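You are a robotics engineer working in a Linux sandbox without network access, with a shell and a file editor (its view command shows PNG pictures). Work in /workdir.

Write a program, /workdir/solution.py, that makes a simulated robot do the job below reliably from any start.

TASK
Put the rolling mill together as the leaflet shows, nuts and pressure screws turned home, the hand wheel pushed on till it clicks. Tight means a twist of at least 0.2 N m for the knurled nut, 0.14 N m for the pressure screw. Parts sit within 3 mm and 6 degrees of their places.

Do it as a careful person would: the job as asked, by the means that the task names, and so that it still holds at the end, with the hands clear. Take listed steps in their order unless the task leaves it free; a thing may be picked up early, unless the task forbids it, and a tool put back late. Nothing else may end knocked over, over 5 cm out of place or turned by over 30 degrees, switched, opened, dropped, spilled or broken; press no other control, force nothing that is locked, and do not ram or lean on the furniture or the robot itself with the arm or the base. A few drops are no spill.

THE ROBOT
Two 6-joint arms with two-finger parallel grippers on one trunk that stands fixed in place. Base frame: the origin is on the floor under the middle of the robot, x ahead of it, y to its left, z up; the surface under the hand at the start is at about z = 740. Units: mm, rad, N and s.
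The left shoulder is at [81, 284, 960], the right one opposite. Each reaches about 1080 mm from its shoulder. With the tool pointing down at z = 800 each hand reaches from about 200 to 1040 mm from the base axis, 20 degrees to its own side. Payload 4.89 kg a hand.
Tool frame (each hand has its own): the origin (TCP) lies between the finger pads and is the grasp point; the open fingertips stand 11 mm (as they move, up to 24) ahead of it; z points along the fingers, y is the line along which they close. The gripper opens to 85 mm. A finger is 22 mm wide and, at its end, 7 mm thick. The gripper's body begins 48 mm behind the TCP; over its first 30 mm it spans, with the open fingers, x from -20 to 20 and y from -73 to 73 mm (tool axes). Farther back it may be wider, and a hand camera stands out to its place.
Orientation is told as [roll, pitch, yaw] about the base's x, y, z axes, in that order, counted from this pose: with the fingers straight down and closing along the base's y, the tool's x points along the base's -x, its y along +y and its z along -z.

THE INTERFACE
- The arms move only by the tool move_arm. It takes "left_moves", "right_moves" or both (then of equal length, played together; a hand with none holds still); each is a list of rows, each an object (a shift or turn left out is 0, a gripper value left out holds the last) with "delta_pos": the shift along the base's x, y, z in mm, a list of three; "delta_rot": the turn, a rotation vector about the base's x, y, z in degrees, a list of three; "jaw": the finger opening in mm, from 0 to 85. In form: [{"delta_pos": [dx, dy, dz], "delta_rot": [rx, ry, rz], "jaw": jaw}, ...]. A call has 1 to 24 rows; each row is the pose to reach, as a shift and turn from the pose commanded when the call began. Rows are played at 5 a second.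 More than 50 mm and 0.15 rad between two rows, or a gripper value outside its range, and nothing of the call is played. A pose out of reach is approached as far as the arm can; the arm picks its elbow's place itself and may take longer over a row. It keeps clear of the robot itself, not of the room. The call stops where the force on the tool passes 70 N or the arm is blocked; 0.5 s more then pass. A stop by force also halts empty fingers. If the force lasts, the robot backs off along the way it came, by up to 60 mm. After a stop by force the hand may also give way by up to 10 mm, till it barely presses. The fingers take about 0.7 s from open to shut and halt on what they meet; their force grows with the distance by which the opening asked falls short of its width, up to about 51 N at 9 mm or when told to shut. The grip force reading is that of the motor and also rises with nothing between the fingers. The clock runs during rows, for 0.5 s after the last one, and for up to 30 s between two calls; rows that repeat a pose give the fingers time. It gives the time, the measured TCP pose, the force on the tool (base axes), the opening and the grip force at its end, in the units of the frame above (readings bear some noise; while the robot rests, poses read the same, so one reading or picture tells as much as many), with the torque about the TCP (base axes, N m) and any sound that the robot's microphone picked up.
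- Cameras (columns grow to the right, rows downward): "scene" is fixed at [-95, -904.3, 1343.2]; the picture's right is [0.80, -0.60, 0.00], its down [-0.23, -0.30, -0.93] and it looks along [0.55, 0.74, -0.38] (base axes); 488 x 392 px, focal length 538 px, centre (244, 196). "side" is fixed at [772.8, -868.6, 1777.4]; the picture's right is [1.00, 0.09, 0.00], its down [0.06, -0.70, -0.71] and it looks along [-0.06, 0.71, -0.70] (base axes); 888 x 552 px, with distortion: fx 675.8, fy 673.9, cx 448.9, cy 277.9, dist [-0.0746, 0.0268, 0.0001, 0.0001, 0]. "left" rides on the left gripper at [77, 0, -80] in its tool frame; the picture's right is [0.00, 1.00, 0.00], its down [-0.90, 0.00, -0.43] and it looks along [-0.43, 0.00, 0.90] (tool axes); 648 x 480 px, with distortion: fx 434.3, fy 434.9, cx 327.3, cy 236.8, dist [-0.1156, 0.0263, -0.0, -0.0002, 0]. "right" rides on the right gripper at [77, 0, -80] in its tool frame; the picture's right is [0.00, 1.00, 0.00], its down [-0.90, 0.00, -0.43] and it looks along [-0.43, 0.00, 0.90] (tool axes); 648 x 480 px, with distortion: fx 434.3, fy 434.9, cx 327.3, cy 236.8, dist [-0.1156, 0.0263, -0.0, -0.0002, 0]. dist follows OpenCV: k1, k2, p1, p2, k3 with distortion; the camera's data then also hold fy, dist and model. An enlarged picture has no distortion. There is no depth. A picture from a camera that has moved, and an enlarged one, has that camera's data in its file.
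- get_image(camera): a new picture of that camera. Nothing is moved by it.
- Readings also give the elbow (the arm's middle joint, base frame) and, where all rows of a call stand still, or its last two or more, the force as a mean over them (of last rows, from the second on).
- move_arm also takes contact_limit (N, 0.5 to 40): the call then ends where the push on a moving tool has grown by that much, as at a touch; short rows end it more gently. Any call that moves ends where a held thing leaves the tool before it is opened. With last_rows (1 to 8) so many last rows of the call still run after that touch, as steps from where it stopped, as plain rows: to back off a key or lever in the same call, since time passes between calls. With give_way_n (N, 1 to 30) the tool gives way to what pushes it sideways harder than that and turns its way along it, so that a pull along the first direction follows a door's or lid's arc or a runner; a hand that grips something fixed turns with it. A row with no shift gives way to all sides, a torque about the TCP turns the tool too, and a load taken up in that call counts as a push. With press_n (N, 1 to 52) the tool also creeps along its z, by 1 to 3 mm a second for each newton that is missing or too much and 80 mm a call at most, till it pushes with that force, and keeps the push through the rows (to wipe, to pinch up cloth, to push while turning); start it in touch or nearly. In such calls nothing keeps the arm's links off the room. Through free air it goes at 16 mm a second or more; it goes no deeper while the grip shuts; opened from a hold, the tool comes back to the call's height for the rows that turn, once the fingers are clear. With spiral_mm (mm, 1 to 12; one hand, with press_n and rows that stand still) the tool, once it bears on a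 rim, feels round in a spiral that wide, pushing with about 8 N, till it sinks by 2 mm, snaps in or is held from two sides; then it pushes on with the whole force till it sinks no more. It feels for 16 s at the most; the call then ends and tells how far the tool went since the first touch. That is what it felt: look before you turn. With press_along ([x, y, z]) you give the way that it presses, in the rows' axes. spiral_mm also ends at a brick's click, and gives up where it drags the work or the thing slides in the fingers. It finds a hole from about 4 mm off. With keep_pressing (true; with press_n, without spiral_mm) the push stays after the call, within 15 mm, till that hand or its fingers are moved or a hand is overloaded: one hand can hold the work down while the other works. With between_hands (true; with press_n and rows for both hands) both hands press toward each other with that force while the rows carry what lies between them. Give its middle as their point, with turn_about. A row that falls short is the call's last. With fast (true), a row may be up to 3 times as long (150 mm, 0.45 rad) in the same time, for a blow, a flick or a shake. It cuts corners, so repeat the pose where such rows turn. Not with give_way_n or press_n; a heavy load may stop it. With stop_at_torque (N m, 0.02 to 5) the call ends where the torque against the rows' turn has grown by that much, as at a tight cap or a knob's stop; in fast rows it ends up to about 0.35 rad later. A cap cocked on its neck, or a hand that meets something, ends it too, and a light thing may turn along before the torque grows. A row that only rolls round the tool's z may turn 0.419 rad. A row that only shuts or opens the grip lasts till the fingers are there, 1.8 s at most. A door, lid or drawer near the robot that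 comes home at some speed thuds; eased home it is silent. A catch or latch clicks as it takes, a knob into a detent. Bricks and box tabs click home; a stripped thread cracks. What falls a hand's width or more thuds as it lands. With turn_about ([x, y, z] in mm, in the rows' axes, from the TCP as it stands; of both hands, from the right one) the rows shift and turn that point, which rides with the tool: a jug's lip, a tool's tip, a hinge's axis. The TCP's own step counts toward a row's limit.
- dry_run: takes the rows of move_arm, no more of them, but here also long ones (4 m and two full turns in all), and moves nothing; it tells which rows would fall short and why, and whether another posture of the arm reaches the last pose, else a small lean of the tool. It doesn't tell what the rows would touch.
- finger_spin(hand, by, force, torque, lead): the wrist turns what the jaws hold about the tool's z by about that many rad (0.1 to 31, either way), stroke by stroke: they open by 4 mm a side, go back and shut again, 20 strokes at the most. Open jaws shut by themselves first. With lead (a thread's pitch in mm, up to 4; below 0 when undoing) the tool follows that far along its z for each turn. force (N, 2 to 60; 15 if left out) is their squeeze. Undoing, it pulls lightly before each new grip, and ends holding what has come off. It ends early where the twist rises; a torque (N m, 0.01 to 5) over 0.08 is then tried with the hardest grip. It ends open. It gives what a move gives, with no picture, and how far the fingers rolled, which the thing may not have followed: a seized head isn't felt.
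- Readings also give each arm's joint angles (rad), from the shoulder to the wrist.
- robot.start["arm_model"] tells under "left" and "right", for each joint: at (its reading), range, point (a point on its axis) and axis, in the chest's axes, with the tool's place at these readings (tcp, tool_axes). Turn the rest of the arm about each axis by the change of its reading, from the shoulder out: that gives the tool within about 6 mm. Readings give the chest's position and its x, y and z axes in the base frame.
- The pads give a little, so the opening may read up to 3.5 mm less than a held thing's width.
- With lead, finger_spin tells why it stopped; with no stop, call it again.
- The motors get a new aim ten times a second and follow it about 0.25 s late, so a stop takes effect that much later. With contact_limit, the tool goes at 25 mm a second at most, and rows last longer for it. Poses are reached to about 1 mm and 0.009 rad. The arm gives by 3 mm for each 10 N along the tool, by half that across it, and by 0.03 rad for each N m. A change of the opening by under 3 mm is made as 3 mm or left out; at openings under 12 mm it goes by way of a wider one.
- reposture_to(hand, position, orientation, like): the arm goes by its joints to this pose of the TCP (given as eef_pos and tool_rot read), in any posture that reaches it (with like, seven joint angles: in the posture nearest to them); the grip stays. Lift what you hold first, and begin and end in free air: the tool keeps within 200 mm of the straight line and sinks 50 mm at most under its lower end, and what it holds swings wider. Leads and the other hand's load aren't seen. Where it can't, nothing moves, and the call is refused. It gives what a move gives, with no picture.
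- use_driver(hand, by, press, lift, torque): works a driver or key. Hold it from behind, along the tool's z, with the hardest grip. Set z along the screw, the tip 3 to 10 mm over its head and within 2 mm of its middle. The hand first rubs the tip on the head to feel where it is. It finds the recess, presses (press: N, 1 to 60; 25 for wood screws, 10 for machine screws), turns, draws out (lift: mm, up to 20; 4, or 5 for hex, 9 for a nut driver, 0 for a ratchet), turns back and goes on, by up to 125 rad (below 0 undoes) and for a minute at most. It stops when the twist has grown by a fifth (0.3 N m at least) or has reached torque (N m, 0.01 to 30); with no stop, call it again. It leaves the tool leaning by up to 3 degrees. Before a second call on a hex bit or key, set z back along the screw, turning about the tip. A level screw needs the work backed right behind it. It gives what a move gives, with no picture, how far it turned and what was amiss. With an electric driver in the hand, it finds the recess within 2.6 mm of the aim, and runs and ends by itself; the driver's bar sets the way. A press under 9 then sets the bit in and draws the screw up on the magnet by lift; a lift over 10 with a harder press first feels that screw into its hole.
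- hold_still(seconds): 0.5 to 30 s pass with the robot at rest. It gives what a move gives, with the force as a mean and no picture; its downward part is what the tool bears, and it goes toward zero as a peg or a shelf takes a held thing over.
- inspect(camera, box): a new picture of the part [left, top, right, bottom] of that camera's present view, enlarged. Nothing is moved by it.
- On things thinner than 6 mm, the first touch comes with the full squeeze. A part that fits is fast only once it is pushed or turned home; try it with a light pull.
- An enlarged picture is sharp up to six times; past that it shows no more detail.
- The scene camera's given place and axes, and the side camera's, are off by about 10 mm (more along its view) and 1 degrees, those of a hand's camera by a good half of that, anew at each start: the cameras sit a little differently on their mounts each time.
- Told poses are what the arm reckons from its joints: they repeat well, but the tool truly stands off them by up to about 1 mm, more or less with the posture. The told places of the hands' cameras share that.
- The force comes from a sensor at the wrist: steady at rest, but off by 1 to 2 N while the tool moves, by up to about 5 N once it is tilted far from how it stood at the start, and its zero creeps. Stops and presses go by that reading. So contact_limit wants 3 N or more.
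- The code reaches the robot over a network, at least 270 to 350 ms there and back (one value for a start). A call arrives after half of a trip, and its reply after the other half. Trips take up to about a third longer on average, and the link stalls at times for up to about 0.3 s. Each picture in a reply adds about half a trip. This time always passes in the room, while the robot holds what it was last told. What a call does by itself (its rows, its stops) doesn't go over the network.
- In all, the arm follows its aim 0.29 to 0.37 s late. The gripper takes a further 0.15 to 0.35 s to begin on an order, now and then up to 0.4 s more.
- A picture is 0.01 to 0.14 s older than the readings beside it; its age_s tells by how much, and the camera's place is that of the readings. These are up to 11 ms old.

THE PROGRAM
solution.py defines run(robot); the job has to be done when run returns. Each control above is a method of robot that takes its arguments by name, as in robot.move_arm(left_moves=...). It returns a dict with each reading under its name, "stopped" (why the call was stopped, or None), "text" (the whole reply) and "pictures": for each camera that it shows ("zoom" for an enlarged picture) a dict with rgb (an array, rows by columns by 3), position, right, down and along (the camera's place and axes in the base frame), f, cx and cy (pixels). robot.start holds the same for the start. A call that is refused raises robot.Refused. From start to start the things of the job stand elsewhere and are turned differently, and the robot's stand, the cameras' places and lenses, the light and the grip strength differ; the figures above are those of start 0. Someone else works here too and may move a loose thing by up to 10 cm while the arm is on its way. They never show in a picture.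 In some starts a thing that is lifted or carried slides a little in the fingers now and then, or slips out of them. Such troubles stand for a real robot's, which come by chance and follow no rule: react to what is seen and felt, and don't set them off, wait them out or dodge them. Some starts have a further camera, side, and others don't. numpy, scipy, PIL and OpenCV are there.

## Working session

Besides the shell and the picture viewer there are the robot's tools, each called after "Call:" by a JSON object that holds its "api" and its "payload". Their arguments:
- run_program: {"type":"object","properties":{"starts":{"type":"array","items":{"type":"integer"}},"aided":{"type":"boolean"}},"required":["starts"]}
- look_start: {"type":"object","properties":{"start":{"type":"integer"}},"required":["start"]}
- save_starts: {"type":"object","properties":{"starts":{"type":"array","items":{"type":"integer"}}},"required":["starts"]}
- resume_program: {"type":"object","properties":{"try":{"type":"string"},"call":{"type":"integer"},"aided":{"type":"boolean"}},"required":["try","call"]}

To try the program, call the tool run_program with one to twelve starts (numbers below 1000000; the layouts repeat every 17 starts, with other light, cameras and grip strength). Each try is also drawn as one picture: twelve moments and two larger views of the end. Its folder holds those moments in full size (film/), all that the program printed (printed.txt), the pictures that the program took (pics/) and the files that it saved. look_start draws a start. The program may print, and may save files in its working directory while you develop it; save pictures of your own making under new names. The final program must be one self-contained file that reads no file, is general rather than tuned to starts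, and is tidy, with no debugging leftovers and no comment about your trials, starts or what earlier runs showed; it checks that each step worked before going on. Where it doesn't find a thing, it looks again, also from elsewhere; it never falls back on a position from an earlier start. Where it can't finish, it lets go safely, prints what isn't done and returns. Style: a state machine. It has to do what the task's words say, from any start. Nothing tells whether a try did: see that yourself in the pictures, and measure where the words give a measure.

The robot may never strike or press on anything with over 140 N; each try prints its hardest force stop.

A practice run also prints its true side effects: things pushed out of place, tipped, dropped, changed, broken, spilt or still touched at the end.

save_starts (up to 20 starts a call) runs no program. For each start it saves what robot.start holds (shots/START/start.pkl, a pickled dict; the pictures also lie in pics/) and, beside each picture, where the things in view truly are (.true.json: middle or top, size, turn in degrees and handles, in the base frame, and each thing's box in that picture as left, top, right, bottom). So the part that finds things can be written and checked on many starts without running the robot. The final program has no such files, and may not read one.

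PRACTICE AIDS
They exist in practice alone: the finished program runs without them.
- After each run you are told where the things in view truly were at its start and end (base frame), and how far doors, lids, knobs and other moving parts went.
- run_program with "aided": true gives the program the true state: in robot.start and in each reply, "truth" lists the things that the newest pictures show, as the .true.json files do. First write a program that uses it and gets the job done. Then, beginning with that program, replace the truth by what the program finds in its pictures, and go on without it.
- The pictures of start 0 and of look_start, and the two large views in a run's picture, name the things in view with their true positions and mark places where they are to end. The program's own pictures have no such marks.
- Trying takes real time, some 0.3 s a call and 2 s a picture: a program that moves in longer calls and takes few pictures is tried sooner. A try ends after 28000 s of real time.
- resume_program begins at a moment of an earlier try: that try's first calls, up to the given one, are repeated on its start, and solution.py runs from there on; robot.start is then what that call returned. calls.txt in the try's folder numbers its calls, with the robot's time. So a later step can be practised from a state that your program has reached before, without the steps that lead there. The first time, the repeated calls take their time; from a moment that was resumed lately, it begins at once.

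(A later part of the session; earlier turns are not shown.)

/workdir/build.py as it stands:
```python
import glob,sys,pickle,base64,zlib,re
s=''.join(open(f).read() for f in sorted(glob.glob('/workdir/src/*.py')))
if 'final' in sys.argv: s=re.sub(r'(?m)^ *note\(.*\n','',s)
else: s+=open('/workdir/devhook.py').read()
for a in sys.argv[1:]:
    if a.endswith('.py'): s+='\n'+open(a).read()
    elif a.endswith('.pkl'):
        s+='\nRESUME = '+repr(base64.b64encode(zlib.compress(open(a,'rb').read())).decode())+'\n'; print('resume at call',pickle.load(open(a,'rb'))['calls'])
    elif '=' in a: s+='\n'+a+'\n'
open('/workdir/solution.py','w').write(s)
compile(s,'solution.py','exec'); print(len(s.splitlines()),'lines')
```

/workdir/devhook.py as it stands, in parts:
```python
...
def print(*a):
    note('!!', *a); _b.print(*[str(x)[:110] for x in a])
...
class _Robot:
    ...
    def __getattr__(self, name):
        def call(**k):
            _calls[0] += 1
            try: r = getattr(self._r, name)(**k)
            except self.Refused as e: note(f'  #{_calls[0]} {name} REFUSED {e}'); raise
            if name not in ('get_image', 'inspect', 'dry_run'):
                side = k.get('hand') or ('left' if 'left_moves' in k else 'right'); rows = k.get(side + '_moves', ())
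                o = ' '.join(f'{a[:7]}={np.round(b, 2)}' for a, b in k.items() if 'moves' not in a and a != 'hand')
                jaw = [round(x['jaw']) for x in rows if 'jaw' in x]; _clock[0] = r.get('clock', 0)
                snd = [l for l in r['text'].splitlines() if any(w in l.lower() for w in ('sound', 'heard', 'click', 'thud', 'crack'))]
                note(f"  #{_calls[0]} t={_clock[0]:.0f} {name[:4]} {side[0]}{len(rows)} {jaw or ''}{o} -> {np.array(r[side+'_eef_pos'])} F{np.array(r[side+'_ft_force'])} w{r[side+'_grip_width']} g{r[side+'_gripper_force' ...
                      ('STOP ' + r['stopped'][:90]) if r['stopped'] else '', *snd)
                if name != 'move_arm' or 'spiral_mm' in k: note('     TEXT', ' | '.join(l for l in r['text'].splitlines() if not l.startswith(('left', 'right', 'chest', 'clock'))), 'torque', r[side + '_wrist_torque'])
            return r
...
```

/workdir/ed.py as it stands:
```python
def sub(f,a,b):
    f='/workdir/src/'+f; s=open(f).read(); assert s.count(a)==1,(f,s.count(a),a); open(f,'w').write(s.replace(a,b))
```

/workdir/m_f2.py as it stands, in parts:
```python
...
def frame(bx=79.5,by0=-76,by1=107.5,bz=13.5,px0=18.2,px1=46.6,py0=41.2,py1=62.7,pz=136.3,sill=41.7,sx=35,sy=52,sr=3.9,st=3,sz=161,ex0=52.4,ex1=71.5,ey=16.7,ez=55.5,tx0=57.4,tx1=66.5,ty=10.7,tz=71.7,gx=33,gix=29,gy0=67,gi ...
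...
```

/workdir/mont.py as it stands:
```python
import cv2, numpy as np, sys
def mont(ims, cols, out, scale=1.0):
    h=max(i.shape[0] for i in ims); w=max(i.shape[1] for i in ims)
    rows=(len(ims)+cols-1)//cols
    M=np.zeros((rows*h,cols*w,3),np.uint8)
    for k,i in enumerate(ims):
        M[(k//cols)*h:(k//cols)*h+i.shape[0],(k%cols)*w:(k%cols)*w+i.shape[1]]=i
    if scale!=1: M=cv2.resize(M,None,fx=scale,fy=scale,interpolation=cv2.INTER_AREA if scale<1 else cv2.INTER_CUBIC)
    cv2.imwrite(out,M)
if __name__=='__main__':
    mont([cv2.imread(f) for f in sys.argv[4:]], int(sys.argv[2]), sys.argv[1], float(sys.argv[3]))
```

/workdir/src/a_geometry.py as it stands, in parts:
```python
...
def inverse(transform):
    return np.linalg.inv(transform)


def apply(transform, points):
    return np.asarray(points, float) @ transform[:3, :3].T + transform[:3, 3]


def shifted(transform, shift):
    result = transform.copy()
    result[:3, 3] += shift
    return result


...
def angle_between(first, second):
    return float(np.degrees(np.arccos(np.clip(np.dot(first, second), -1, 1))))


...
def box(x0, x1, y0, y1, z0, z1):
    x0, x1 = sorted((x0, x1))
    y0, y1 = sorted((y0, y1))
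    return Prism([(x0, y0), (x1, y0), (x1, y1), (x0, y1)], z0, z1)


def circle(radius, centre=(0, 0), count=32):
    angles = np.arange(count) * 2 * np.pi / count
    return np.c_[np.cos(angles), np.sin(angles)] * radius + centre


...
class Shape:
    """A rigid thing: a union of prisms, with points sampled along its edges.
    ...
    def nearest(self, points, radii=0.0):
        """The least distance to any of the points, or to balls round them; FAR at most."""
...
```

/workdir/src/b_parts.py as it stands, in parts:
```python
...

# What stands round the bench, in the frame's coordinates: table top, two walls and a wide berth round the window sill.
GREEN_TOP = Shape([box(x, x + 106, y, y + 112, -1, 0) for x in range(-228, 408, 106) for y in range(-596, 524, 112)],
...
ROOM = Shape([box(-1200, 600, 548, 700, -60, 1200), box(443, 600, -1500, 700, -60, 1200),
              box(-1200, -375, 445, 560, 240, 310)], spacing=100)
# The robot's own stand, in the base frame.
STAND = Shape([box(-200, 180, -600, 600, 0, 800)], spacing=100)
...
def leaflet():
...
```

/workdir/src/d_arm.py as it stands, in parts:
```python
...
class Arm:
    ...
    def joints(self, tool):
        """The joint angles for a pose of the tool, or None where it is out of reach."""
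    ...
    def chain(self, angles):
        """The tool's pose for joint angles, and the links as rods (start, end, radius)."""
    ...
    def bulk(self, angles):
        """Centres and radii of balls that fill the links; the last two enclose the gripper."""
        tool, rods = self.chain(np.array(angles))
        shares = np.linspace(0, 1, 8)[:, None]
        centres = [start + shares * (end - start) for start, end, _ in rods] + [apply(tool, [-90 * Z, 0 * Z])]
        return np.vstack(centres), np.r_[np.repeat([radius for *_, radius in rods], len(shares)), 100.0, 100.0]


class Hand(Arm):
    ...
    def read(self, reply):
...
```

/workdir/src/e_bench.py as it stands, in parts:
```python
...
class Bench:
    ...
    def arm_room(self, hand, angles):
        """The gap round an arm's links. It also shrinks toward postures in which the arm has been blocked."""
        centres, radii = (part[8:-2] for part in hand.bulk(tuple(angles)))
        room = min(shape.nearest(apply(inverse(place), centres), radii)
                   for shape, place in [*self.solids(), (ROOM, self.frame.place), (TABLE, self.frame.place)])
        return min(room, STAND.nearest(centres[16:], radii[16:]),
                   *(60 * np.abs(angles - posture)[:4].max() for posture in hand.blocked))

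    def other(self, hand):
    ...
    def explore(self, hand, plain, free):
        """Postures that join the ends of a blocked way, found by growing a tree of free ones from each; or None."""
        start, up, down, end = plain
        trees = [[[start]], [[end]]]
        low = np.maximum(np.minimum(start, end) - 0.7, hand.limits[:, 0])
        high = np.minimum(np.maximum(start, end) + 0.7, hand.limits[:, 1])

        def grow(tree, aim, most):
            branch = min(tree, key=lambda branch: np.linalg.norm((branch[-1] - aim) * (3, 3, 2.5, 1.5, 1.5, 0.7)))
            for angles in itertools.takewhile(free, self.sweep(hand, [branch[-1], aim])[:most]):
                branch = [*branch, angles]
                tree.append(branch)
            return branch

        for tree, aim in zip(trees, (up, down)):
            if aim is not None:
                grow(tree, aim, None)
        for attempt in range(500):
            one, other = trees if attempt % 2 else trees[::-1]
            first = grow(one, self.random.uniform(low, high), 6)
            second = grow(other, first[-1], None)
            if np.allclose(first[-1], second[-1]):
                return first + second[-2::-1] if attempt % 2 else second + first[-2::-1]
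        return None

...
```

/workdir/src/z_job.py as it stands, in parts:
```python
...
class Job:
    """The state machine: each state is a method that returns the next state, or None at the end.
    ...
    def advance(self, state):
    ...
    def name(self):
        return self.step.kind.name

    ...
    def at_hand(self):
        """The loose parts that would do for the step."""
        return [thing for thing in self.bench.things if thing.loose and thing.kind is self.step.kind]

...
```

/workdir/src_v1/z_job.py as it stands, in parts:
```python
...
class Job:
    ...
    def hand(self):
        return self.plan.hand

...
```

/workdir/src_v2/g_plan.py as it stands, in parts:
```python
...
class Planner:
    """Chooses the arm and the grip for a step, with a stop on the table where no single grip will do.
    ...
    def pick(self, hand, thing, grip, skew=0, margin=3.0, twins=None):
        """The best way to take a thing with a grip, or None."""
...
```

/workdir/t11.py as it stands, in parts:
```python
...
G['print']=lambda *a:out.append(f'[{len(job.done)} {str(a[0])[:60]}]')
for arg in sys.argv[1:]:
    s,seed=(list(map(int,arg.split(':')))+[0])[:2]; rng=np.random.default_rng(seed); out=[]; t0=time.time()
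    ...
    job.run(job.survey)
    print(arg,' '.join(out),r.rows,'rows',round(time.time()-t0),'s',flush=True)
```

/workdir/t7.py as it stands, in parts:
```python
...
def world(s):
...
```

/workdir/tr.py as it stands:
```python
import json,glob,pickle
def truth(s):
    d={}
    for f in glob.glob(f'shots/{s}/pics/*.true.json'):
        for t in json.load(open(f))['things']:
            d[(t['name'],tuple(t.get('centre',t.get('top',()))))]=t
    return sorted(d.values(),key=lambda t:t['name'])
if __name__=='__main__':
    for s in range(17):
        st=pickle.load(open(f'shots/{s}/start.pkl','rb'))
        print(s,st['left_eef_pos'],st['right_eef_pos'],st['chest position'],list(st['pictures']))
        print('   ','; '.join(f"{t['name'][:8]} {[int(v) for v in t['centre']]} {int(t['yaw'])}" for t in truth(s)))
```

```bash
cd /workdir && ls runs | tail -20 && grep -n -B12 -A14 "blocked" runs/021_start21/log.txt | cut -c1-260 | head -90; grep -n "leant" -r runs/021_start21/*.txt | head
```

```text
016_start5
017_start5
018_start5
019_start5
020_start17
020_start18
020_start21
020_start26
021_start17
021_start18
021_start19
021_start20
021_start21
021_start26
022_start14
022_start16
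022_start4
023_start21
024_start21
025_start21
385-  #206 t=460 move l2  -> [750.9 102.1 938.7] F[0.1 0.2 0.3] w32.0 g0.1 
386-== verify step 8 bridge plate cpu 26
387-  #207 t=462 move l2 [85] -> [ 709.1  101.9 1006.2] F[ 0.4 -0.3  0. ] w85.1 g0.1 
388-  [p071 left]
389-seat 0.8 -0.47
390-== choose step 9 bridge plate cpu 26
391-plan left bridge plate [575.56 522.79 746.04] tilt 39.99 skew 28 w 24 goal [587.29 199.48 740.11]
392-== approach step 9 bridge plate cpu 27
393-  #209 t=470 move l24 [60] -> [538.7 478.9 815.8] F[ 1.6 -2.1  0.7] w60.4 g0.0 
394-  [p072 left]
395-seen 0.94 [-0.36 -0.59 -0.71 -0.05  0.03 -0.14]
396-== grasp step 9 bridge plate cpu 27
397:  #211 t=474 move l7 contact=5.0 -> [547.9 476.7 793.5] F[ 1.5 -1.8  0.3] w60.4 g0.1 STOP stopped in row 5 (left hand): the arm was blocked (forearm on something outside); the comm
398-!! Setback: the fingers met something over the bridge plate
399-== recover step 9 bridge plate cpu 27
400-  #212 t=477 move l7 contact=10.0 -> [547.8 475.9 853.4] F[ 1.4 -1.8  0.1] w60.4 g0.0 
401-== search step 9 bridge plate cpu 27
402-  #213 t=483 move l24 [85] -> [513.9 457.3 959.3] F[ 0.5 -0.5  0. ] w85.1 g0.2 
403-  #214 t=485 move l4 [85] -> [502.1 450.  965. ] F[ 0.9 -0.1  0.4] w85.1 g0.1 
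404-  [p073 left]
405-lacking [] []
406-== choose step 9 bridge plate cpu 27
407-plan left bridge plate [575.32 522.47 746.04] tilt 40.0 skew 28 w 24 goal [587.29 199.48 740.11]
408-== approach step 9 bridge plate cpu 29
409-  #216 t=493 move l24 [60] -> [538.8 477.7 954.6] F[ 1.1 -1.8  0.2] w60.4 g0.0 
410-  #217 t=495 move l6 [60] -> [538.1 478.2 816.5] F[ 1.5 -2.2  0.6] w60.4 g0.0 
411-  [p074 left]
412-seen 0.93 [ 0.04 -0.34 -0.6  -0.04  0.02 -0.09]
413-== grasp step 9 bridge plate cpu 29
414:  #219 t=499 move l7 contact=5.0 -> [547.7 475.8 796.7] F[ 1.3 -2.   0.5] w60.4 g0.0 STOP stopped in row 4 (left hand): the arm was blocked (forearm on something outside); the comm
415-!! Setback: the fingers met something over the bridge plate
416-== recover step 9 bridge plate cpu 29
417-  #220 t=502 move l7 contact=10.0 -> [547.6 475.5 857.1] F[ 1.3 -1.8  0. ] w60.4 g0.0 
418-== search step 9 bridge plate cpu 29
419-  #221 t=508 move l24 [85] -> [513.5 457.2 958.5] F[ 0.5 -0.9  0.2] w85.1 g0.0 
420-  #222 t=510 move l4 [85] -> [502.6 449.9 964.9] F[ 0.6 -0.3  0. ] w85.1 g0.1 
421-  [p075 left]
422-lacking [] []
423-== choose step 9 bridge plate cpu 29
424-plan left bridge plate [575.13 522.35 746.01] tilt 39.99 skew 28 w 24 goal [587.29 199.48 740.11]
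425-== approach step 9 bridge plate cpu 30
426-  #224 t=518 move l24 [60] -> [538.3 477.3 954. ] F[ 1.4 -2.   0.2] w60.4 g0.0 
427-  #225 t=520 move l6 [60] -> [538.2 478.6 815.5] F[ 1.7 -2.2  0.4] w60.4 g0.1 
428-  [p076 left]
429-seen 0.95 [ 0.33 -0.36 -0.61 -0.04  0.02 -0.04]
430-== grasp step 9 bridge plate cpu 30
431:  #227 t=523 move l7 contact=5.0 -> [546.7 474.8 797.7] F[ 1.5 -1.8  0.2] w60.4 g0.1 STOP stopped in row 4 (left hand): the arm was blocked (forearm on something outside); the comm
432-!! Setback: the fingers met something over the bridge plate
433-== recover step 9 bridge plate cpu 30
434-  #228 t=526 move l7 contact=10.0 -> [546.7 474.6 857.4] F[ 1.6 -2.1  0.3] w60.4 g0.1 
435-== search step 9 bridge plate cpu 30
436-  #229 t=532 move l24 [85] -> [514.  457.2 958.4] F[ 0.6 -0.6  0.1] w85.1 g0.0 
437-  #230 t=534 move l4 [85] -> [502.7 450.2 964.4] F[ 0.8 -0.3  0.1] w85.1 g0.0 
438-  [p077 left]
439-lacking [] []
440-== choose step 9 bridge plate cpu 31
441-plan left bridge plate [575.5  522.47 746.03] tilt 40.0 skew 28 w 24 goal [587.29 199.48 740.11]
442-== approach step 9 bridge plate cpu 32
443-  #232 t=542 move l24 [60] -> [538.8 477.8 954.1] F[ 1.1 -2.2 -0.4] w60.4 g0.1 
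444-  #233 t=544 move l6 [60] -> [538.4 478.6 816.2] F[ 1.7 -2.   0.5] w60.4 g0.1 
445-  [p078 left]
446-seen 0.95 [-0.19 -0.35 -0.63 -0.04  0.02 -0.08]
447-== grasp step 9 bridge plate cpu 32
448:  #235 t=548 move l7 contact=5.0 -> [546.5 474.4 798.4] F[ 1.2 -1.8 -0.1] w60.4 g0.0 STOP stopped in row 4 (left hand): the arm was blocked; the commanded pose is now the measured 
449-!! Setback: the fingers met something over the bridge plate
450-== recover step 9 bridge plate cpu 32
451-  #236 t=551 move l7 contact=10.0 -> [546.3 473.9 858.6] F[ 1.7 -1.8  0. ] w60.4 g0.2 
452-== search step 9 bridge plate cpu 32
453-  #237 t=557 move l24 [85] -> [513.3 457.4 958.3] F[ 0.7 -0.2  0.1] w85.1 g0.0 
454-  #238 t=559 move l4 [85] -> [502.6 450.1 964.2] F[0.8 0.  0.3] w85.1 g0.0 
455-  [p079 left]
456-lacking [] []
457-== choose step 9 bridge plate cpu 32
458-plan left bridge plate [575.39 522.48 745.99] tilt 39.99 skew 28 w 24 goal [587.29 199.48 740.11]
459-== approach step 9 bridge plate cpu 33
460-  #240 t=566 move l24 [60] -> [538.5 478.  954.3] F[ 1.5 -2.   0.4] w60.4 g0.0 
461-  #241 t=568 move l6 [60] -> [538.5 478.5 816.1] F[ 1.8 -1.9  0.7] w60.4 g0.0 
462-  [p080 left]
463-seen 0.94 [-0.15 -0.22 -0.7  -0.05  0.04 -0.06]
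464-== grasp step 9 bridge plate cpu 34
465:  #243 t=572 move l7 contact=5.0 -> [546.3 474.1 799.9] F[ 1.2 -1.2  0.3] w60.4 g0.1 STOP stopped in row 4 (left hand): the arm was blocked (forearm on something outside); the comm
466-!! Setback: the fingers met something over the bridge plate
467-== recover step 9 bridge plate cpu 34
468-  #244 t=575 move l7 contact=10.0 -> [546.1 473.7 859.8] F[ 1.2 -1.9 -0.1] w60.4 g0.1 
469-== search step 9 bridge plate cpu 34
470-  #245 t=581 move l24 [85] -> [513.1 457.3 958. ] F[ 0.8 -0.5  0.1] w85.1 g0.0 
471-  #246 t=583 move l4 [85] -> [501.9 450.4 964.7] F[ 0.8 -0.3  0.2] w85.1 g0.0 
472-  [p081 left]
473-lacking [] [[590.0, 565.0, 750.0]]
474-== choose step 9 bridge plate cpu 34
```

```bash
cd /workdir && cat x_room.py x_room2.py; ls runs/021_start21 | head -30; cat runs/021_start21/calls.txt | tail -8 | cut -c1-300
```

```text
class _Done(Exception): pass
def HOOK(job, state):
    if state.__name__ != 'survey': return
    b = job.bench; F = b.frame.place; c = job.crew
    for h in job.hands[::-1]:
        for d, e, be in ((560, 56, 0), (500, 44, 30 * -h.sign)):
            p = c.view(h, apply(F, (200, 0, 60)), d, e, be, but=b.things); note('leaf', h.side, p is not None)
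    h = job.hands[0]
    c.park(job.hands[1])
    for x, y, z, yaw, pitch in ((-250, 150, 400, 130, 40), (-150, 250, 420, 150, 35), (-330, 100, 330, 110, 35), (-100, 330, 330, 160, 30), (-380, 180, 300, 100, 30)):
        for pit in (pitch, pitch + 10, pitch + 20):
          for roll in (0, 180, 90, -90):
            cam = pose(*apply(F, (x, y, z)), yaw=yaw) @ pose(pitch=90 + pit) @ pose(yaw=90 + roll)
            tool = cam @ inverse(TOLD_MOUNT); a = h.joints(tool)
            if a is not None and b.arm_room(h, a) > 29 and c.drive(h, tool, 85): h.look(); note('sill', x, y, z, pit, roll); break
          else: continue
          break
    job.advance = lambda s: None
    job.survey = None
    raise _Done
_old = run
def run(robot):
    try: _old(robot)
    except _Done: pass
def views(h):
    for eye, at in (((720, 60, 1330), (300, 520, 1180)), ((700, 200, 1200), (300, 520, 1050))):
        eye, at = np.array(eye, float), np.array(at, float); z = unit(at - eye)
        for roll in (180, 150, -150, 120, -120, 90, -90):
            x = unit(np.cross(z, Z)); cam = rigid(eye, x, np.cross(z, x), z) @ pose(yaw=roll)
            tool = cam @ inverse(TOLD_MOUNT); a = h.joints(tool)
            if a is not None: yield a; break
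def run(robot):
    st = _pk.loads(_zl.decompress(_b64.b64decode(RESUME)))
    robot.start.update(st['start'])
    h = Hand(robot, 'right'); h.limits[4] = 0.2, 2.9
    for a in views(h):
        _b.print(a, h.follow([h.chain(q)[0] for q in Bench.sweep(h, [h.angles, a])])); h.look()
calls.txt
film
film.png
log.txt
p000.pkl
p001.pkl
p002.pkl
p003.pkl
p004.pkl
p005.pkl
p006.pkl
p007.pkl
p008.pkl
p009.pkl
p010.pkl
p011.pkl
p012.pkl
p013.pkl
p014.pkl
p015.pkl
p016.pkl
p017.pkl
p018.pkl
p019.pkl
p020.pkl
p021.pkl
p022.pkl
p023.pkl
p024.pkl
p025.pkl
273 665.5 s move_arm
274 665.8 s get_image
275 668.9 s move_arm
276 672.4 s move_arm
277 678.3 s move_arm
278 680.1 s move_arm
279 680.4 s get_image
280 683.3 s move_arm
```

```bash
cd /workdir && export OMP_NUM_THREADS=1 OPENBLAS_NUM_THREADS=1 && cat > t12.py <<'E'
from dev import *
from t7 import world
G=Job.advance.__globals__
SILL=Shape([box(-1200,-400,489,560,262,290)],spacing=100)
def d(b,h,T):
    a=h.joints(T); c,r=(q[8:-2] for q in h.bulk(tuple(a))); rods=h.chain(a)[1]; Fi=inverse(b.frame.place)
    pts=np.vstack([s+np.linspace(0,1,40)[:,None]*(e-s) for s,e,_ in rods[3:]]); p=apply(Fi,pts)
    q=np.clip(p,SILL.low,SILL.high); dd=np.linalg.norm(p-q,axis=1); k=dd.argmin()
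    return round(dd[k]-42),k//40,p[k].round(),apply(Fi,rods[3][1]).round()
G['ROOM']=Shape([box(-1200, 600, 548, 700, -60, 1200), box(443, 600, -1500, 700, -60, 1200),box(-1200,-400,489,560,262,290)],spacing=100)
for s in range(17):
    b=world(s); h=b.hands[0]
    for t in b.things:
        c=apply(inverse(b.frame.place),t.centre)
        if t.loose and c[1]>400 and c[0]<-100:
            P_=Planner(b,[x for x in leaflet() if x.kind is t.kind][0]); res=[]
            for sk in (0,15,-15,28,-28):
              for g in t.kind.grips:
                pk=P_.pick(h,t,g,skew=sk)
                if pk: res.append((d(b,h,pk.tool),sk,g.firm,round(angle_between(pk.tool[:3,2],-Z))))
              if res and sk==0 and max(r[0][0] for r in res)>60: break
            res.sort(key=lambda r:-r[0][0])
            print(s,b.frame.place[:2,3],t.kind.name,c.round(),res[:1], 'firm',[r for r in res if r[2] and not r[1]][:1])
E
python3 t12.py
```

```text
1 [850. 100.] bridge plate [-169.  467.    6.] [((73, np.int64(0), array([-373.,  377.,  297.]), array([-307.,  387.,  173.])), 0, False, 45)] firm [((36, np.int64(0), array([-365.,  420.,  302.]), array([-311.,  434.,  218.])), 0, True, 30)]
4 [750.  50.] bridge plate [-175.  473.    6.] [] firm []
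8 [800.  50.] double bearing [-176.  432.   20.] [((110, np.int64(0), array([-370.,  340.,  303.]), array([-323.,  337.,  118.])), 0, False, 60)] firm []
9 [850. 100.] double bearing [-211.  479.   20.] [((16, np.int64(0), array([-465.,  431.,  288.]), array([-474.,  427.,   67.])), -28, False, 60)] firm []
10 [550. 100.] bridge plate [-164.  405.    6.] [((216, np.int64(0), array([-188.,  388.,  396.]), array([-112.,  407.,  256.])), 0, False, 45)] firm [((164, np.int64(0), array([-226.,  407.,  361.]), array([-182.,  422.,  272.])), 0, True, 30)]
15 [750. 100.] bridge plate [-159.  405.    6.] [((160, np.int64(0), array([-284.,  343.,  369.]), array([-181.,  351.,  232.])), 0, False, 45)] firm [((123, np.int64(0), array([-292.,  381.,  351.]), array([-221.,  393.,  254.])), 0, True, 30)]
```

```bash
cd /workdir && export OMP_NUM_THREADS=1 OPENBLAS_NUM_THREADS=1 && python3 - <<'E'
from ed import sub
sub('b_parts.py','''# What stands round the bench, in the frame's coordinates: table top, two walls and a wide berth round the window sill.''','''# What stands round the bench, in the frame's coordinates: the table top, two walls and a window sill.''')
sub('b_parts.py','''              box(-1200, -375, 445, 560, 240, 310)], spacing=100)
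''','''              box(-1200, -395, 487, 560, 258, 294)], spacing=100)
# The wrist, with its housings, gives the sill a wider berth.
BERTH = Shape([box(-1200, -375, 445, 560, 240, 310)], spacing=100)
''')
sub('e_bench.py','''        return min(room, STAND.nearest(centres[16:], radii[16:]),
''','''        return min(room, STAND.nearest(centres[16:], radii[16:]),
                   BERTH.nearest(apply(inverse(self.frame.place), centres[21:]), radii[21:]),
''')
s=open('devhook.py').read()
s=s.replace("('sound', 'heard', 'click', 'thud', 'crack')","('sound', 'heard', 'click', 'thud', 'crack', 'leant', 'hardest')")
open('devhook.py','w').write(s)
E
(python3 t11.py 9 4 1 8 9:1 9:2 > o1.txt 2>&1 &  python3 t11.py 10 15 4:1 4:2 1:1 9:3 > o2.txt 2>&1; wait); cat o1.txt o2.txt
```

```text
9 [4 Setback: no way is found to take the double bearing] [4 Setback: no way is found to take the double bearing] [4 Setback: no way is found to take the double bearing] [4 Setback: no way is found to take the double bearing] [4 Setback: no way is found to take the double bearing] [4 Setback: no way is found to take the double bearing] [4 Setback: no way is found to take the double bearing] [4 Setback: no way is found to take the double bearing] [4 Setback: no way is found to take the double bearing] [4 Not done: double bearing, short roller, arch bearing, arch b] 579 rows 24 s
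4 X3:0s X9:0s X9:0s [20 The rolling mill is put together.] 1821 rows 17 s
1 [20 The rolling mill is put together.] 1725 rows 26 s
8 [20 The rolling mill is put together.] 1856 rows 39 s
9:1 [4 Setback: no way is found to take the double bearing] [4 Setback: no way is found to take the double bearing] [4 Setback: no way is found to take the double bearing] [4 Setback: no way is found to take the double bearing] [4 Setback: no way is found to take the double bearing] [4 Setback: no way is found to take the double bearing] [4 Setback: no way is found to take the double bearing] [4 Setback: no way is found to take the double bearing] [4 Setback: no way is found to take the double bearing] [4 Not done: double bearing, short roller, arch bearing, arch b] 580 rows 25 s
9:2 [4 Setback: no way is found to take the double bearing] [4 Setback: no way is found to take the double bearing] [4 Setback: no way is found to take the double bearing] [4 Setback: no way is found to take the double bearing] [4 Setback: no way is found to take the double bearing] [4 Setback: no way is found to take the double bearing] [4 Setback: no way is found to take the double bearing] [4 Setback: no way is found to take the double bearing] [4 Setback: no way is found to take the double bearing] [4 Not done: double bearing, short roller, arch bearing, arch b] 600 rows 26 s
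10 X9:0s [20 The rolling mill is put together.] 1481 rows 17 s
15 [20 The rolling mill is put together.] 1747 rows 16 s
4:1 X3:0s X9:0s X9:0s [20 The rolling mill is put together.] 1860 rows 18 s
4:2 X3:0s [20 The rolling mill is put together.] 1841 rows 18 s
1:1 [2 Setback: the long roller can't be fitted as it is held] [13 Setback: no way is found to take the knurled nut] [13 Setback: no way is found to take the knurled nut] [13 Setback: no way is found to take the knurled nut] [13 Setback: no way is found to take the knurled nut] [13 Setback: no way is found to take the knurled nut] [13 Setback: no way is found to take the knurled nut] [13 Setback: no way is found to take the knurled nut] [13 Setback: no way is found to take the knurled nut] [13 Setback: no way is found to take the knurled nut] [13 Not done: knurled nut, pressure screw, pressure screw, feed ] 1288 rows 73 s
9:3 [4 Setback: no way is found to take the double bearing] [4 Setback: no way is found to take the double bearing] [4 Setback: no way is found to take the double bearing] [4 Setback: no way is found to take the double bearing] [4 Setback: no way is found to take the double bearing] [4 Setback: no way is found to take the double bearing] [4 Setback: no way is found to take the double bearing] [4 Setback: no way is found to take the double bearing] [4 Setback: no way is found to take the double bearing] [4 Not done: double bearing, short roller, arch bearing, arch b] 582 rows 27 s
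```

```bash
cd /workdir && export OMP_NUM_THREADS=1 OPENBLAS_NUM_THREADS=1 && sed -i 's/centres\[21:\]), radii\[21:\]/centres[22:]), radii[22:]/' src/e_bench.py && python3 - <<'E'
s=open('t11.py').read()
s=s.replace("""    print(arg,' '.join(out),""","""    out=[o for i,o in enumerate(out) if o not in out[max(0,i-1):i]]
    if 'Not done' in out[-1]: out.append(str([(t.kind.name[:5],apply(inverse(b.frame.place),t.centre).round().tolist()) for t in job.at_hand()])+str(b.frame.place[:2,3]))
    print(arg,' '.join(out),""")
open('t11.py','w').write(s)
E
(python3 t11.py 9 4 9:1 9:2 > o1.txt 2>&1 &  python3 t11.py 1:1 9:3 > o2.txt 2>&1; wait); cat o1.txt o2.txt
```

```text
9 X4:1s XFAIL4:3s [4 Setback: the left arm has no clear way] XFAIL4:4s [4 Setback: the left arm has no clear way] XFAIL4:3s [4 Setback: the left arm has no clear way] XFAIL4:4s [4 Setback: the left arm has no clear way] X4:1s [20 The rolling mill is put together.] 1995 rows 39 s
4 X3:0s X9:0s [20 The rolling mill is put together.] 1821 rows 19 s
9:1 X4:1s XFAIL4:3s [4 Setback: the left arm has no clear way] XFAIL4:4s [4 Setback: the left arm has no clear way] XFAIL4:3s [4 Setback: the left arm has no clear way] XFAIL4:3s [4 Setback: the left arm has no clear way] X4:1s [20 The rolling mill is put together.] 1977 rows 46 s
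9:2 X4:1s XFAIL4:3s [4 Setback: the left arm has no clear way] XFAIL4:3s [4 Setback: the left arm has no clear way] XFAIL4:3s [4 Setback: the left arm has no clear way] XFAIL4:3s [4 Setback: the left arm has no clear way] X4:3s [20 The rolling mill is put together.] 2103 rows 45 s
1:1 [2 Setback: the long roller can't be fitted as it is held] [13 Setback: no way is found to take the knurled nut] [13 Not done: knurled nut, pressure screw, pressure screw, feed ] [('knurl', [111.0, -48.0, 7.0])][850. 100.] 1288 rows 75 s
9:3 X4:1s XFAIL4:3s [4 Setback: the left arm has no clear way] XFAIL4:3s [4 Setback: the left arm has no clear way] XFAIL4:3s [4 Setback: the left arm has no clear way] XFAIL4:3s [4 Setback: the left arm has no clear way] XFAIL4:3s [4 Setback: the left arm has no clear way] XFAIL4:3s [4 Setback: the left arm has no clear way] XFAIL4:4s [4 Not done: double bearing, short roller, arch bearing, arch b] [('doubl', [-212.0, 479.0, 21.0])][850. 100.] 692 rows 31 s
```

```bash
cd /workdir && export OMP_NUM_THREADS=1 OPENBLAS_NUM_THREADS=1 && python3 - <<'E'
from ed import sub
sub('e_bench.py','''        for tree, aim in zip(trees, (up, down)):
            if aim is not None:
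                grow(tree, aim, None)
''','''        for tree, root, lifted in zip(trees, (start, end), (up, down)):
            sidesteps = [hand.joints(shifted(hand.chain(root)[0], (*side, 45))) for side in circle(80, count=8)]
            for aim in (*sidesteps, lifted):
                if aim is not None:
                    grow(tree, aim, None)
''')
E
(python3 t11.py 9 4 9:1 9:2 > o1.txt 2>&1 &  python3 t11.py 9:4 9:3 4:3 > o2.txt 2>&1; wait); cat o1.txt o2.txt
```

```text
9 X4:1s XFAIL4:3s [4 Setback: the left arm has no clear way] XFAIL4:4s [4 Setback: the left arm has no clear way] X4:0s [20 The rolling mill is put together.] 1903 rows 30 s
4 X3:0s X9:0s [20 The rolling mill is put together.] 1817 rows 19 s
9:1 X4:1s XFAIL4:3s [4 Setback: the left arm has no clear way] XFAIL4:4s [4 Setback: the left arm has no clear way] XFAIL4:3s [4 Setback: the left arm has no clear way] X4:2s [20 The rolling mill is put together.] 1940 rows 41 s
9:2 X4:1s XFAIL4:3s [4 Setback: the left arm has no clear way] XFAIL4:3s [4 Setback: the left arm has no clear way] XFAIL4:3s [4 Setback: the left arm has no clear way] X4:1s [20 The rolling mill is put together.] 2018 rows 38 s
9:4 X4:1s XFAIL4:3s [4 Setback: the left arm has no clear way] XFAIL4:3s [4 Setback: the left arm has no clear way] X4:2s [20 The rolling mill is put together.] 2088 rows 40 s
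9:3 X4:1s XFAIL4:3s [4 Setback: the left arm has no clear way] XFAIL4:3s [4 Setback: the left arm has no clear way] XFAIL4:3s [4 Setback: the left arm has no clear way] X4:1s [20 The rolling mill is put together.] 1866 rows 38 s
4:3 X3:0s X9:0s [20 The rolling mill is put together.] 1844 rows 17 s
```

```bash
cd /workdir && export OMP_NUM_THREADS=1 OPENBLAS_NUM_THREADS=1 && sed 's/^for arg in sys.argv\[1:\]:/_rt=Bench.route\ndef rt(s,h,T,o,load=None):\n    r=_rt(s,h,T,o,load)\n    if r is None or len(job.done)==4:\n        Fi=inverse(s.frame.place); e=h.joints(T)\n        print("route",r is not None,apply(Fi,h.tool[:3,3]),h.tool[:3,2],h.angles,"->",apply(Fi,T[:3,3]),T[:3,2],e,why(s,h,h.angles,o,load),s.arm_room(h,h.angles),s.arm_room(h,e),apply(Fi,h.chain(h.angles)[1][3][1]),apply(Fi,h.chain(e)[1][3][1]))\n    return r\nBench.route=rt\nfor arg in sys.argv[1:]:/' t11.py > t13.py && python3 t13.py 9 | head -8 | cut -c1-420
```

```text
route True [-10.52  91.25 205.19] [ 0.04 -0.14 -0.99] [ 0.08  0.78  1.    1.83  1.43 -1.23] -> [-261.11  433.88   59.18] [ 0.64  0.58 -0.5 ] [-0.3   0.89  2.34  4.24  1.95 -2.91] ('arm-room', 30.0) 30.0 30.0 [-109.54  260.14  439.56] [-505.31  399.45   95.84]
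route False [-222.49  468.65   69.18] [ 0.64  0.58 -0.5 ] [-0.35  0.86  2.24  4.12  1.9  -2.94] -> [-179.21  -45.57   69.05] [-0.01  0.86 -0.5 ] [ 0.59  1.15  0.76  1.14  2.36 -0.63] ('arm-room', np.float64(17.0)) 16.99542812151401 30.0 [-471.6   429.42  105.26] [-166.   -109.23  260.55]
route False [-222.49  468.65   69.18] [ 0.64  0.58 -0.5 ] [-0.35  0.86  2.24  4.12  1.9  -2.94] -> [-179.21  -45.57   69.05] [-0.01  0.86 -0.5 ] [ 0.59  1.15  0.76  1.14  2.36 -0.63] ('arm-room', np.float64(17.0)) 16.99542812151401 30.0 [-471.6   429.42  105.26] [-166.   -109.23  260.55]
route True [-222.49  468.65   69.18] [ 0.64  0.58 -0.5 ] [-0.35  0.86  2.24  4.12  1.9  -2.94] -> [-222.49  468.65   69.18] [ 0.64  0.58 -0.5 ] [-0.35  0.86  2.24  4.12  1.9  -2.94] ('arm-room', np.float64(17.0)) 16.99542812151401 16.99542812151401 [-471.6   429.42  105.26] [-471.6   429.42  105.26]
route True [-261.11  433.88   56.18] [ 0.64  0.58 -0.5 ] [-0.3   0.9   2.34  4.24  1.95 -2.91] -> [-261.4  434.2   59.1] [ 0.65  0.58 -0.5 ] [-0.3   0.9   2.34  4.25  1.94 -2.92] ('hand-double bearing', np.float64(20.0)) 30.0 30.0 [-505.31  399.45   92.84] [-507.08  400.45   94.53]
route True [-222.41  468.73   69.31] [ 0.65  0.58 -0.5 ] [-0.36  0.86  2.25  4.13  1.89 -2.95] -> [-187.14  -42.86   69.6 ] [ 0.44  0.75 -0.5 ] [ 0.65  0.92  1.39  2.11  2.6  -1.33] ('arm-room', np.float64(16.0)) 15.961389232433362 30.0 [-472.91  430.29  104.2 ] [-294.2   -63.41  211.01]
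route True [-213.28  -87.72   56.67] [ 0.44  0.75 -0.5 ] [ 0.72  0.96  1.31  1.96  2.59 -1.2 ] -> [-179.22  -30.    108.85] [-0. -0. -1.] [ 0.33  0.65  1.47  2.13  1.57 -1.77] ('hand-double bearing', np.float64(19.7)) 30.0 30.0 [-306.98 -110.42  208.85] [-232.87  122.48  350.85]
route True [-179.22  -30.     88.85] [-0. -0. -1.] [ 0.33  0.68  1.49  2.17  1.57 -1.77] -> [ -0.53 -52.26 220.32] [ 0.   -0.01 -1.  ] [0.28 1.06 0.42 1.49 1.56 0.29] ('arm-room', 30.0) 30.0 30.0 [-232.87  122.48  330.85] [-61.3   99.38 461.94]
```

```bash
cd /workdir && export OMP_NUM_THREADS=1 OPENBLAS_NUM_THREADS=1 && sed 's/^for arg in sys.argv\[1:\]:/_ex2=Bench.explore\ndef ex2(s,h,plain,free):\n    if job.hold:\n        for root,lifted in ((plain[0],plain[1]),(plain[3],plain[2])):\n            for aim in [h.joints(shifted(h.chain(root)[0],(*q,45))) for q in circle(80,count=8)]+[lifted]:\n                if aim is None: print(None); continue\n                sw=s.sweep(h,[root,aim]); ok=list(itertools.takewhile(free,sw)); b=sw[min(len(ok),len(sw)-1)]\n                print(len(ok),len(sw),why(s,h,b,h.opening,job.hold),round(s.arm_room(h,b)),round(s.lowest(h.chain(b)[0],job.hold)),apply(inverse(s.frame.place),h.chain(b)[1][3][1]))\n            print()\n        sys.exit()\n    return _ex2(s,h,plain,free)\nBench.explore=ex2\nfor arg in sys.argv[1:]:/' t11.py > t13.py && python3 t13.py 9 | head -28 | cut -c1-220
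```

```text
0 3 ('hand-gear guard', np.float64(-0.7)) 17 52 [-441.73  432.5   117.79]
0 3 ('arm-room', np.float64(4.1)) 4 53 [-453.17  445.79  118.19]
None
None
2 3 ('arm-room', np.float64(18.9)) -7 85 [-559.15  421.21  149.54]
3 3 ('arm-room', 30.0) 22 85 [-519.02  381.5   151.43]
0 3 ('hand-gear guard', np.float64(7.1)) 21 55 [-463.51  408.45  121.39]
0 3 ('hand-gear guard', np.float64(-6.5)) 23 54 [-445.26  416.88  119.8 ]
1 5 ('arm-room', np.float64(16.6)) -22 100 [-464.17  432.15  165.12]

None
2 3 ('hand-frame', np.float64(6.7)) 30 85 [-127.46  -49.82  299.97]
3 3 ('arm-room', 30.0) 30 85 [-182.36  -26.57  300.54]
3 3 ('arm-room', 30.0) 30 85 [-226.42  -51.89  304.46]
3 3 ('arm-room', 30.0) 30 85 [-235.3  -111.87  308.36]
3 3 ('arm-room', 30.0) 30 85 [-205.27 -170.43  309.93]
None
None
5 5 ('arm-room', 30.0) 30 190 [-166.   -109.23  410.55]
```

```bash
cd /workdir && export OMP_NUM_THREADS=1 OPENBLAS_NUM_THREADS=1 && python3 - <<'E'
from ed import sub
sub('e_bench.py','''        for attempt in range(500):
            one, other = trees if attempt % 2 else trees[::-1]
            first = grow(one, self.random.uniform(low, high), 6)
''','''        for attempt in range(1600):
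            one, other = trees if attempt % 2 else trees[::-1]
            nearby = one[self.random.integers(len(one))][-1] + self.random.normal(0, 0.2, 6)
            first = grow(one, nearby if attempt % 4 < 2 else self.random.uniform(low, high), 6)
''')
E
(python3 t11.py 9 4 9:1 9:2 0 2 3 5 6 7 9:5 > o1.txt 2>&1 &  python3 t11.py 9:4 9:3 4:3 11 12 13 14 16 1 8 > o2.txt 2>&1; wait); cat o1.txt o2.txt
```

```text
9 X4:0s X4:2s [20 The rolling mill is put together.] 1888 rows 24 s
4 X3:0s X9:0s [20 The rolling mill is put together.] 1821 rows 18 s
9:1 X4:0s X4:2s [20 The rolling mill is put together.] 1921 rows 30 s
9:2 X4:0s X4:3s [20 The rolling mill is put together.] 2004 rows 31 s
0 X9:0s [20 The rolling mill is put together.] 1687 rows 18 s
2 X13:0s [20 The rolling mill is put together.] 1870 rows 27 s
3 [20 The rolling mill is put together.] 1468 rows 17 s
5 X0:0s [20 The rolling mill is put together.] 1357 rows 14 s
6 [20 The rolling mill is put together.] 1532 rows 18 s
7 X8:0s [20 The rolling mill is put together.] 1893 rows 27 s
9:5 X4:0s X4:5s [20 The rolling mill is put together.] 1812 rows 25 s
9:4 X4:1s [20 The rolling mill is put together.] 2025 rows 31 s
9:3 X4:0s X4:2s [20 The rolling mill is put together.] 1860 rows 28 s
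4:3 X3:0s X9:0s [20 The rolling mill is put together.] 1836 rows 18 s
11 X13:0s [20 The rolling mill is put together.] 1659 rows 28 s
12 [20 The rolling mill is put together.] 1475 rows 17 s
13 [20 The rolling mill is put together.] 1664 rows 24 s
14 [20 The rolling mill is put together.] 1394 rows 15 s
16 [20 The rolling mill is put together.] 1689 rows 23 s
1 [20 The rolling mill is put together.] 1725 rows 26 s
8 [20 The rolling mill is put together.] 1856 rows 37 s
```

```bash
cd /workdir && rm -f x_room3.py && python3 build.py
```

```text
2258 lines
```

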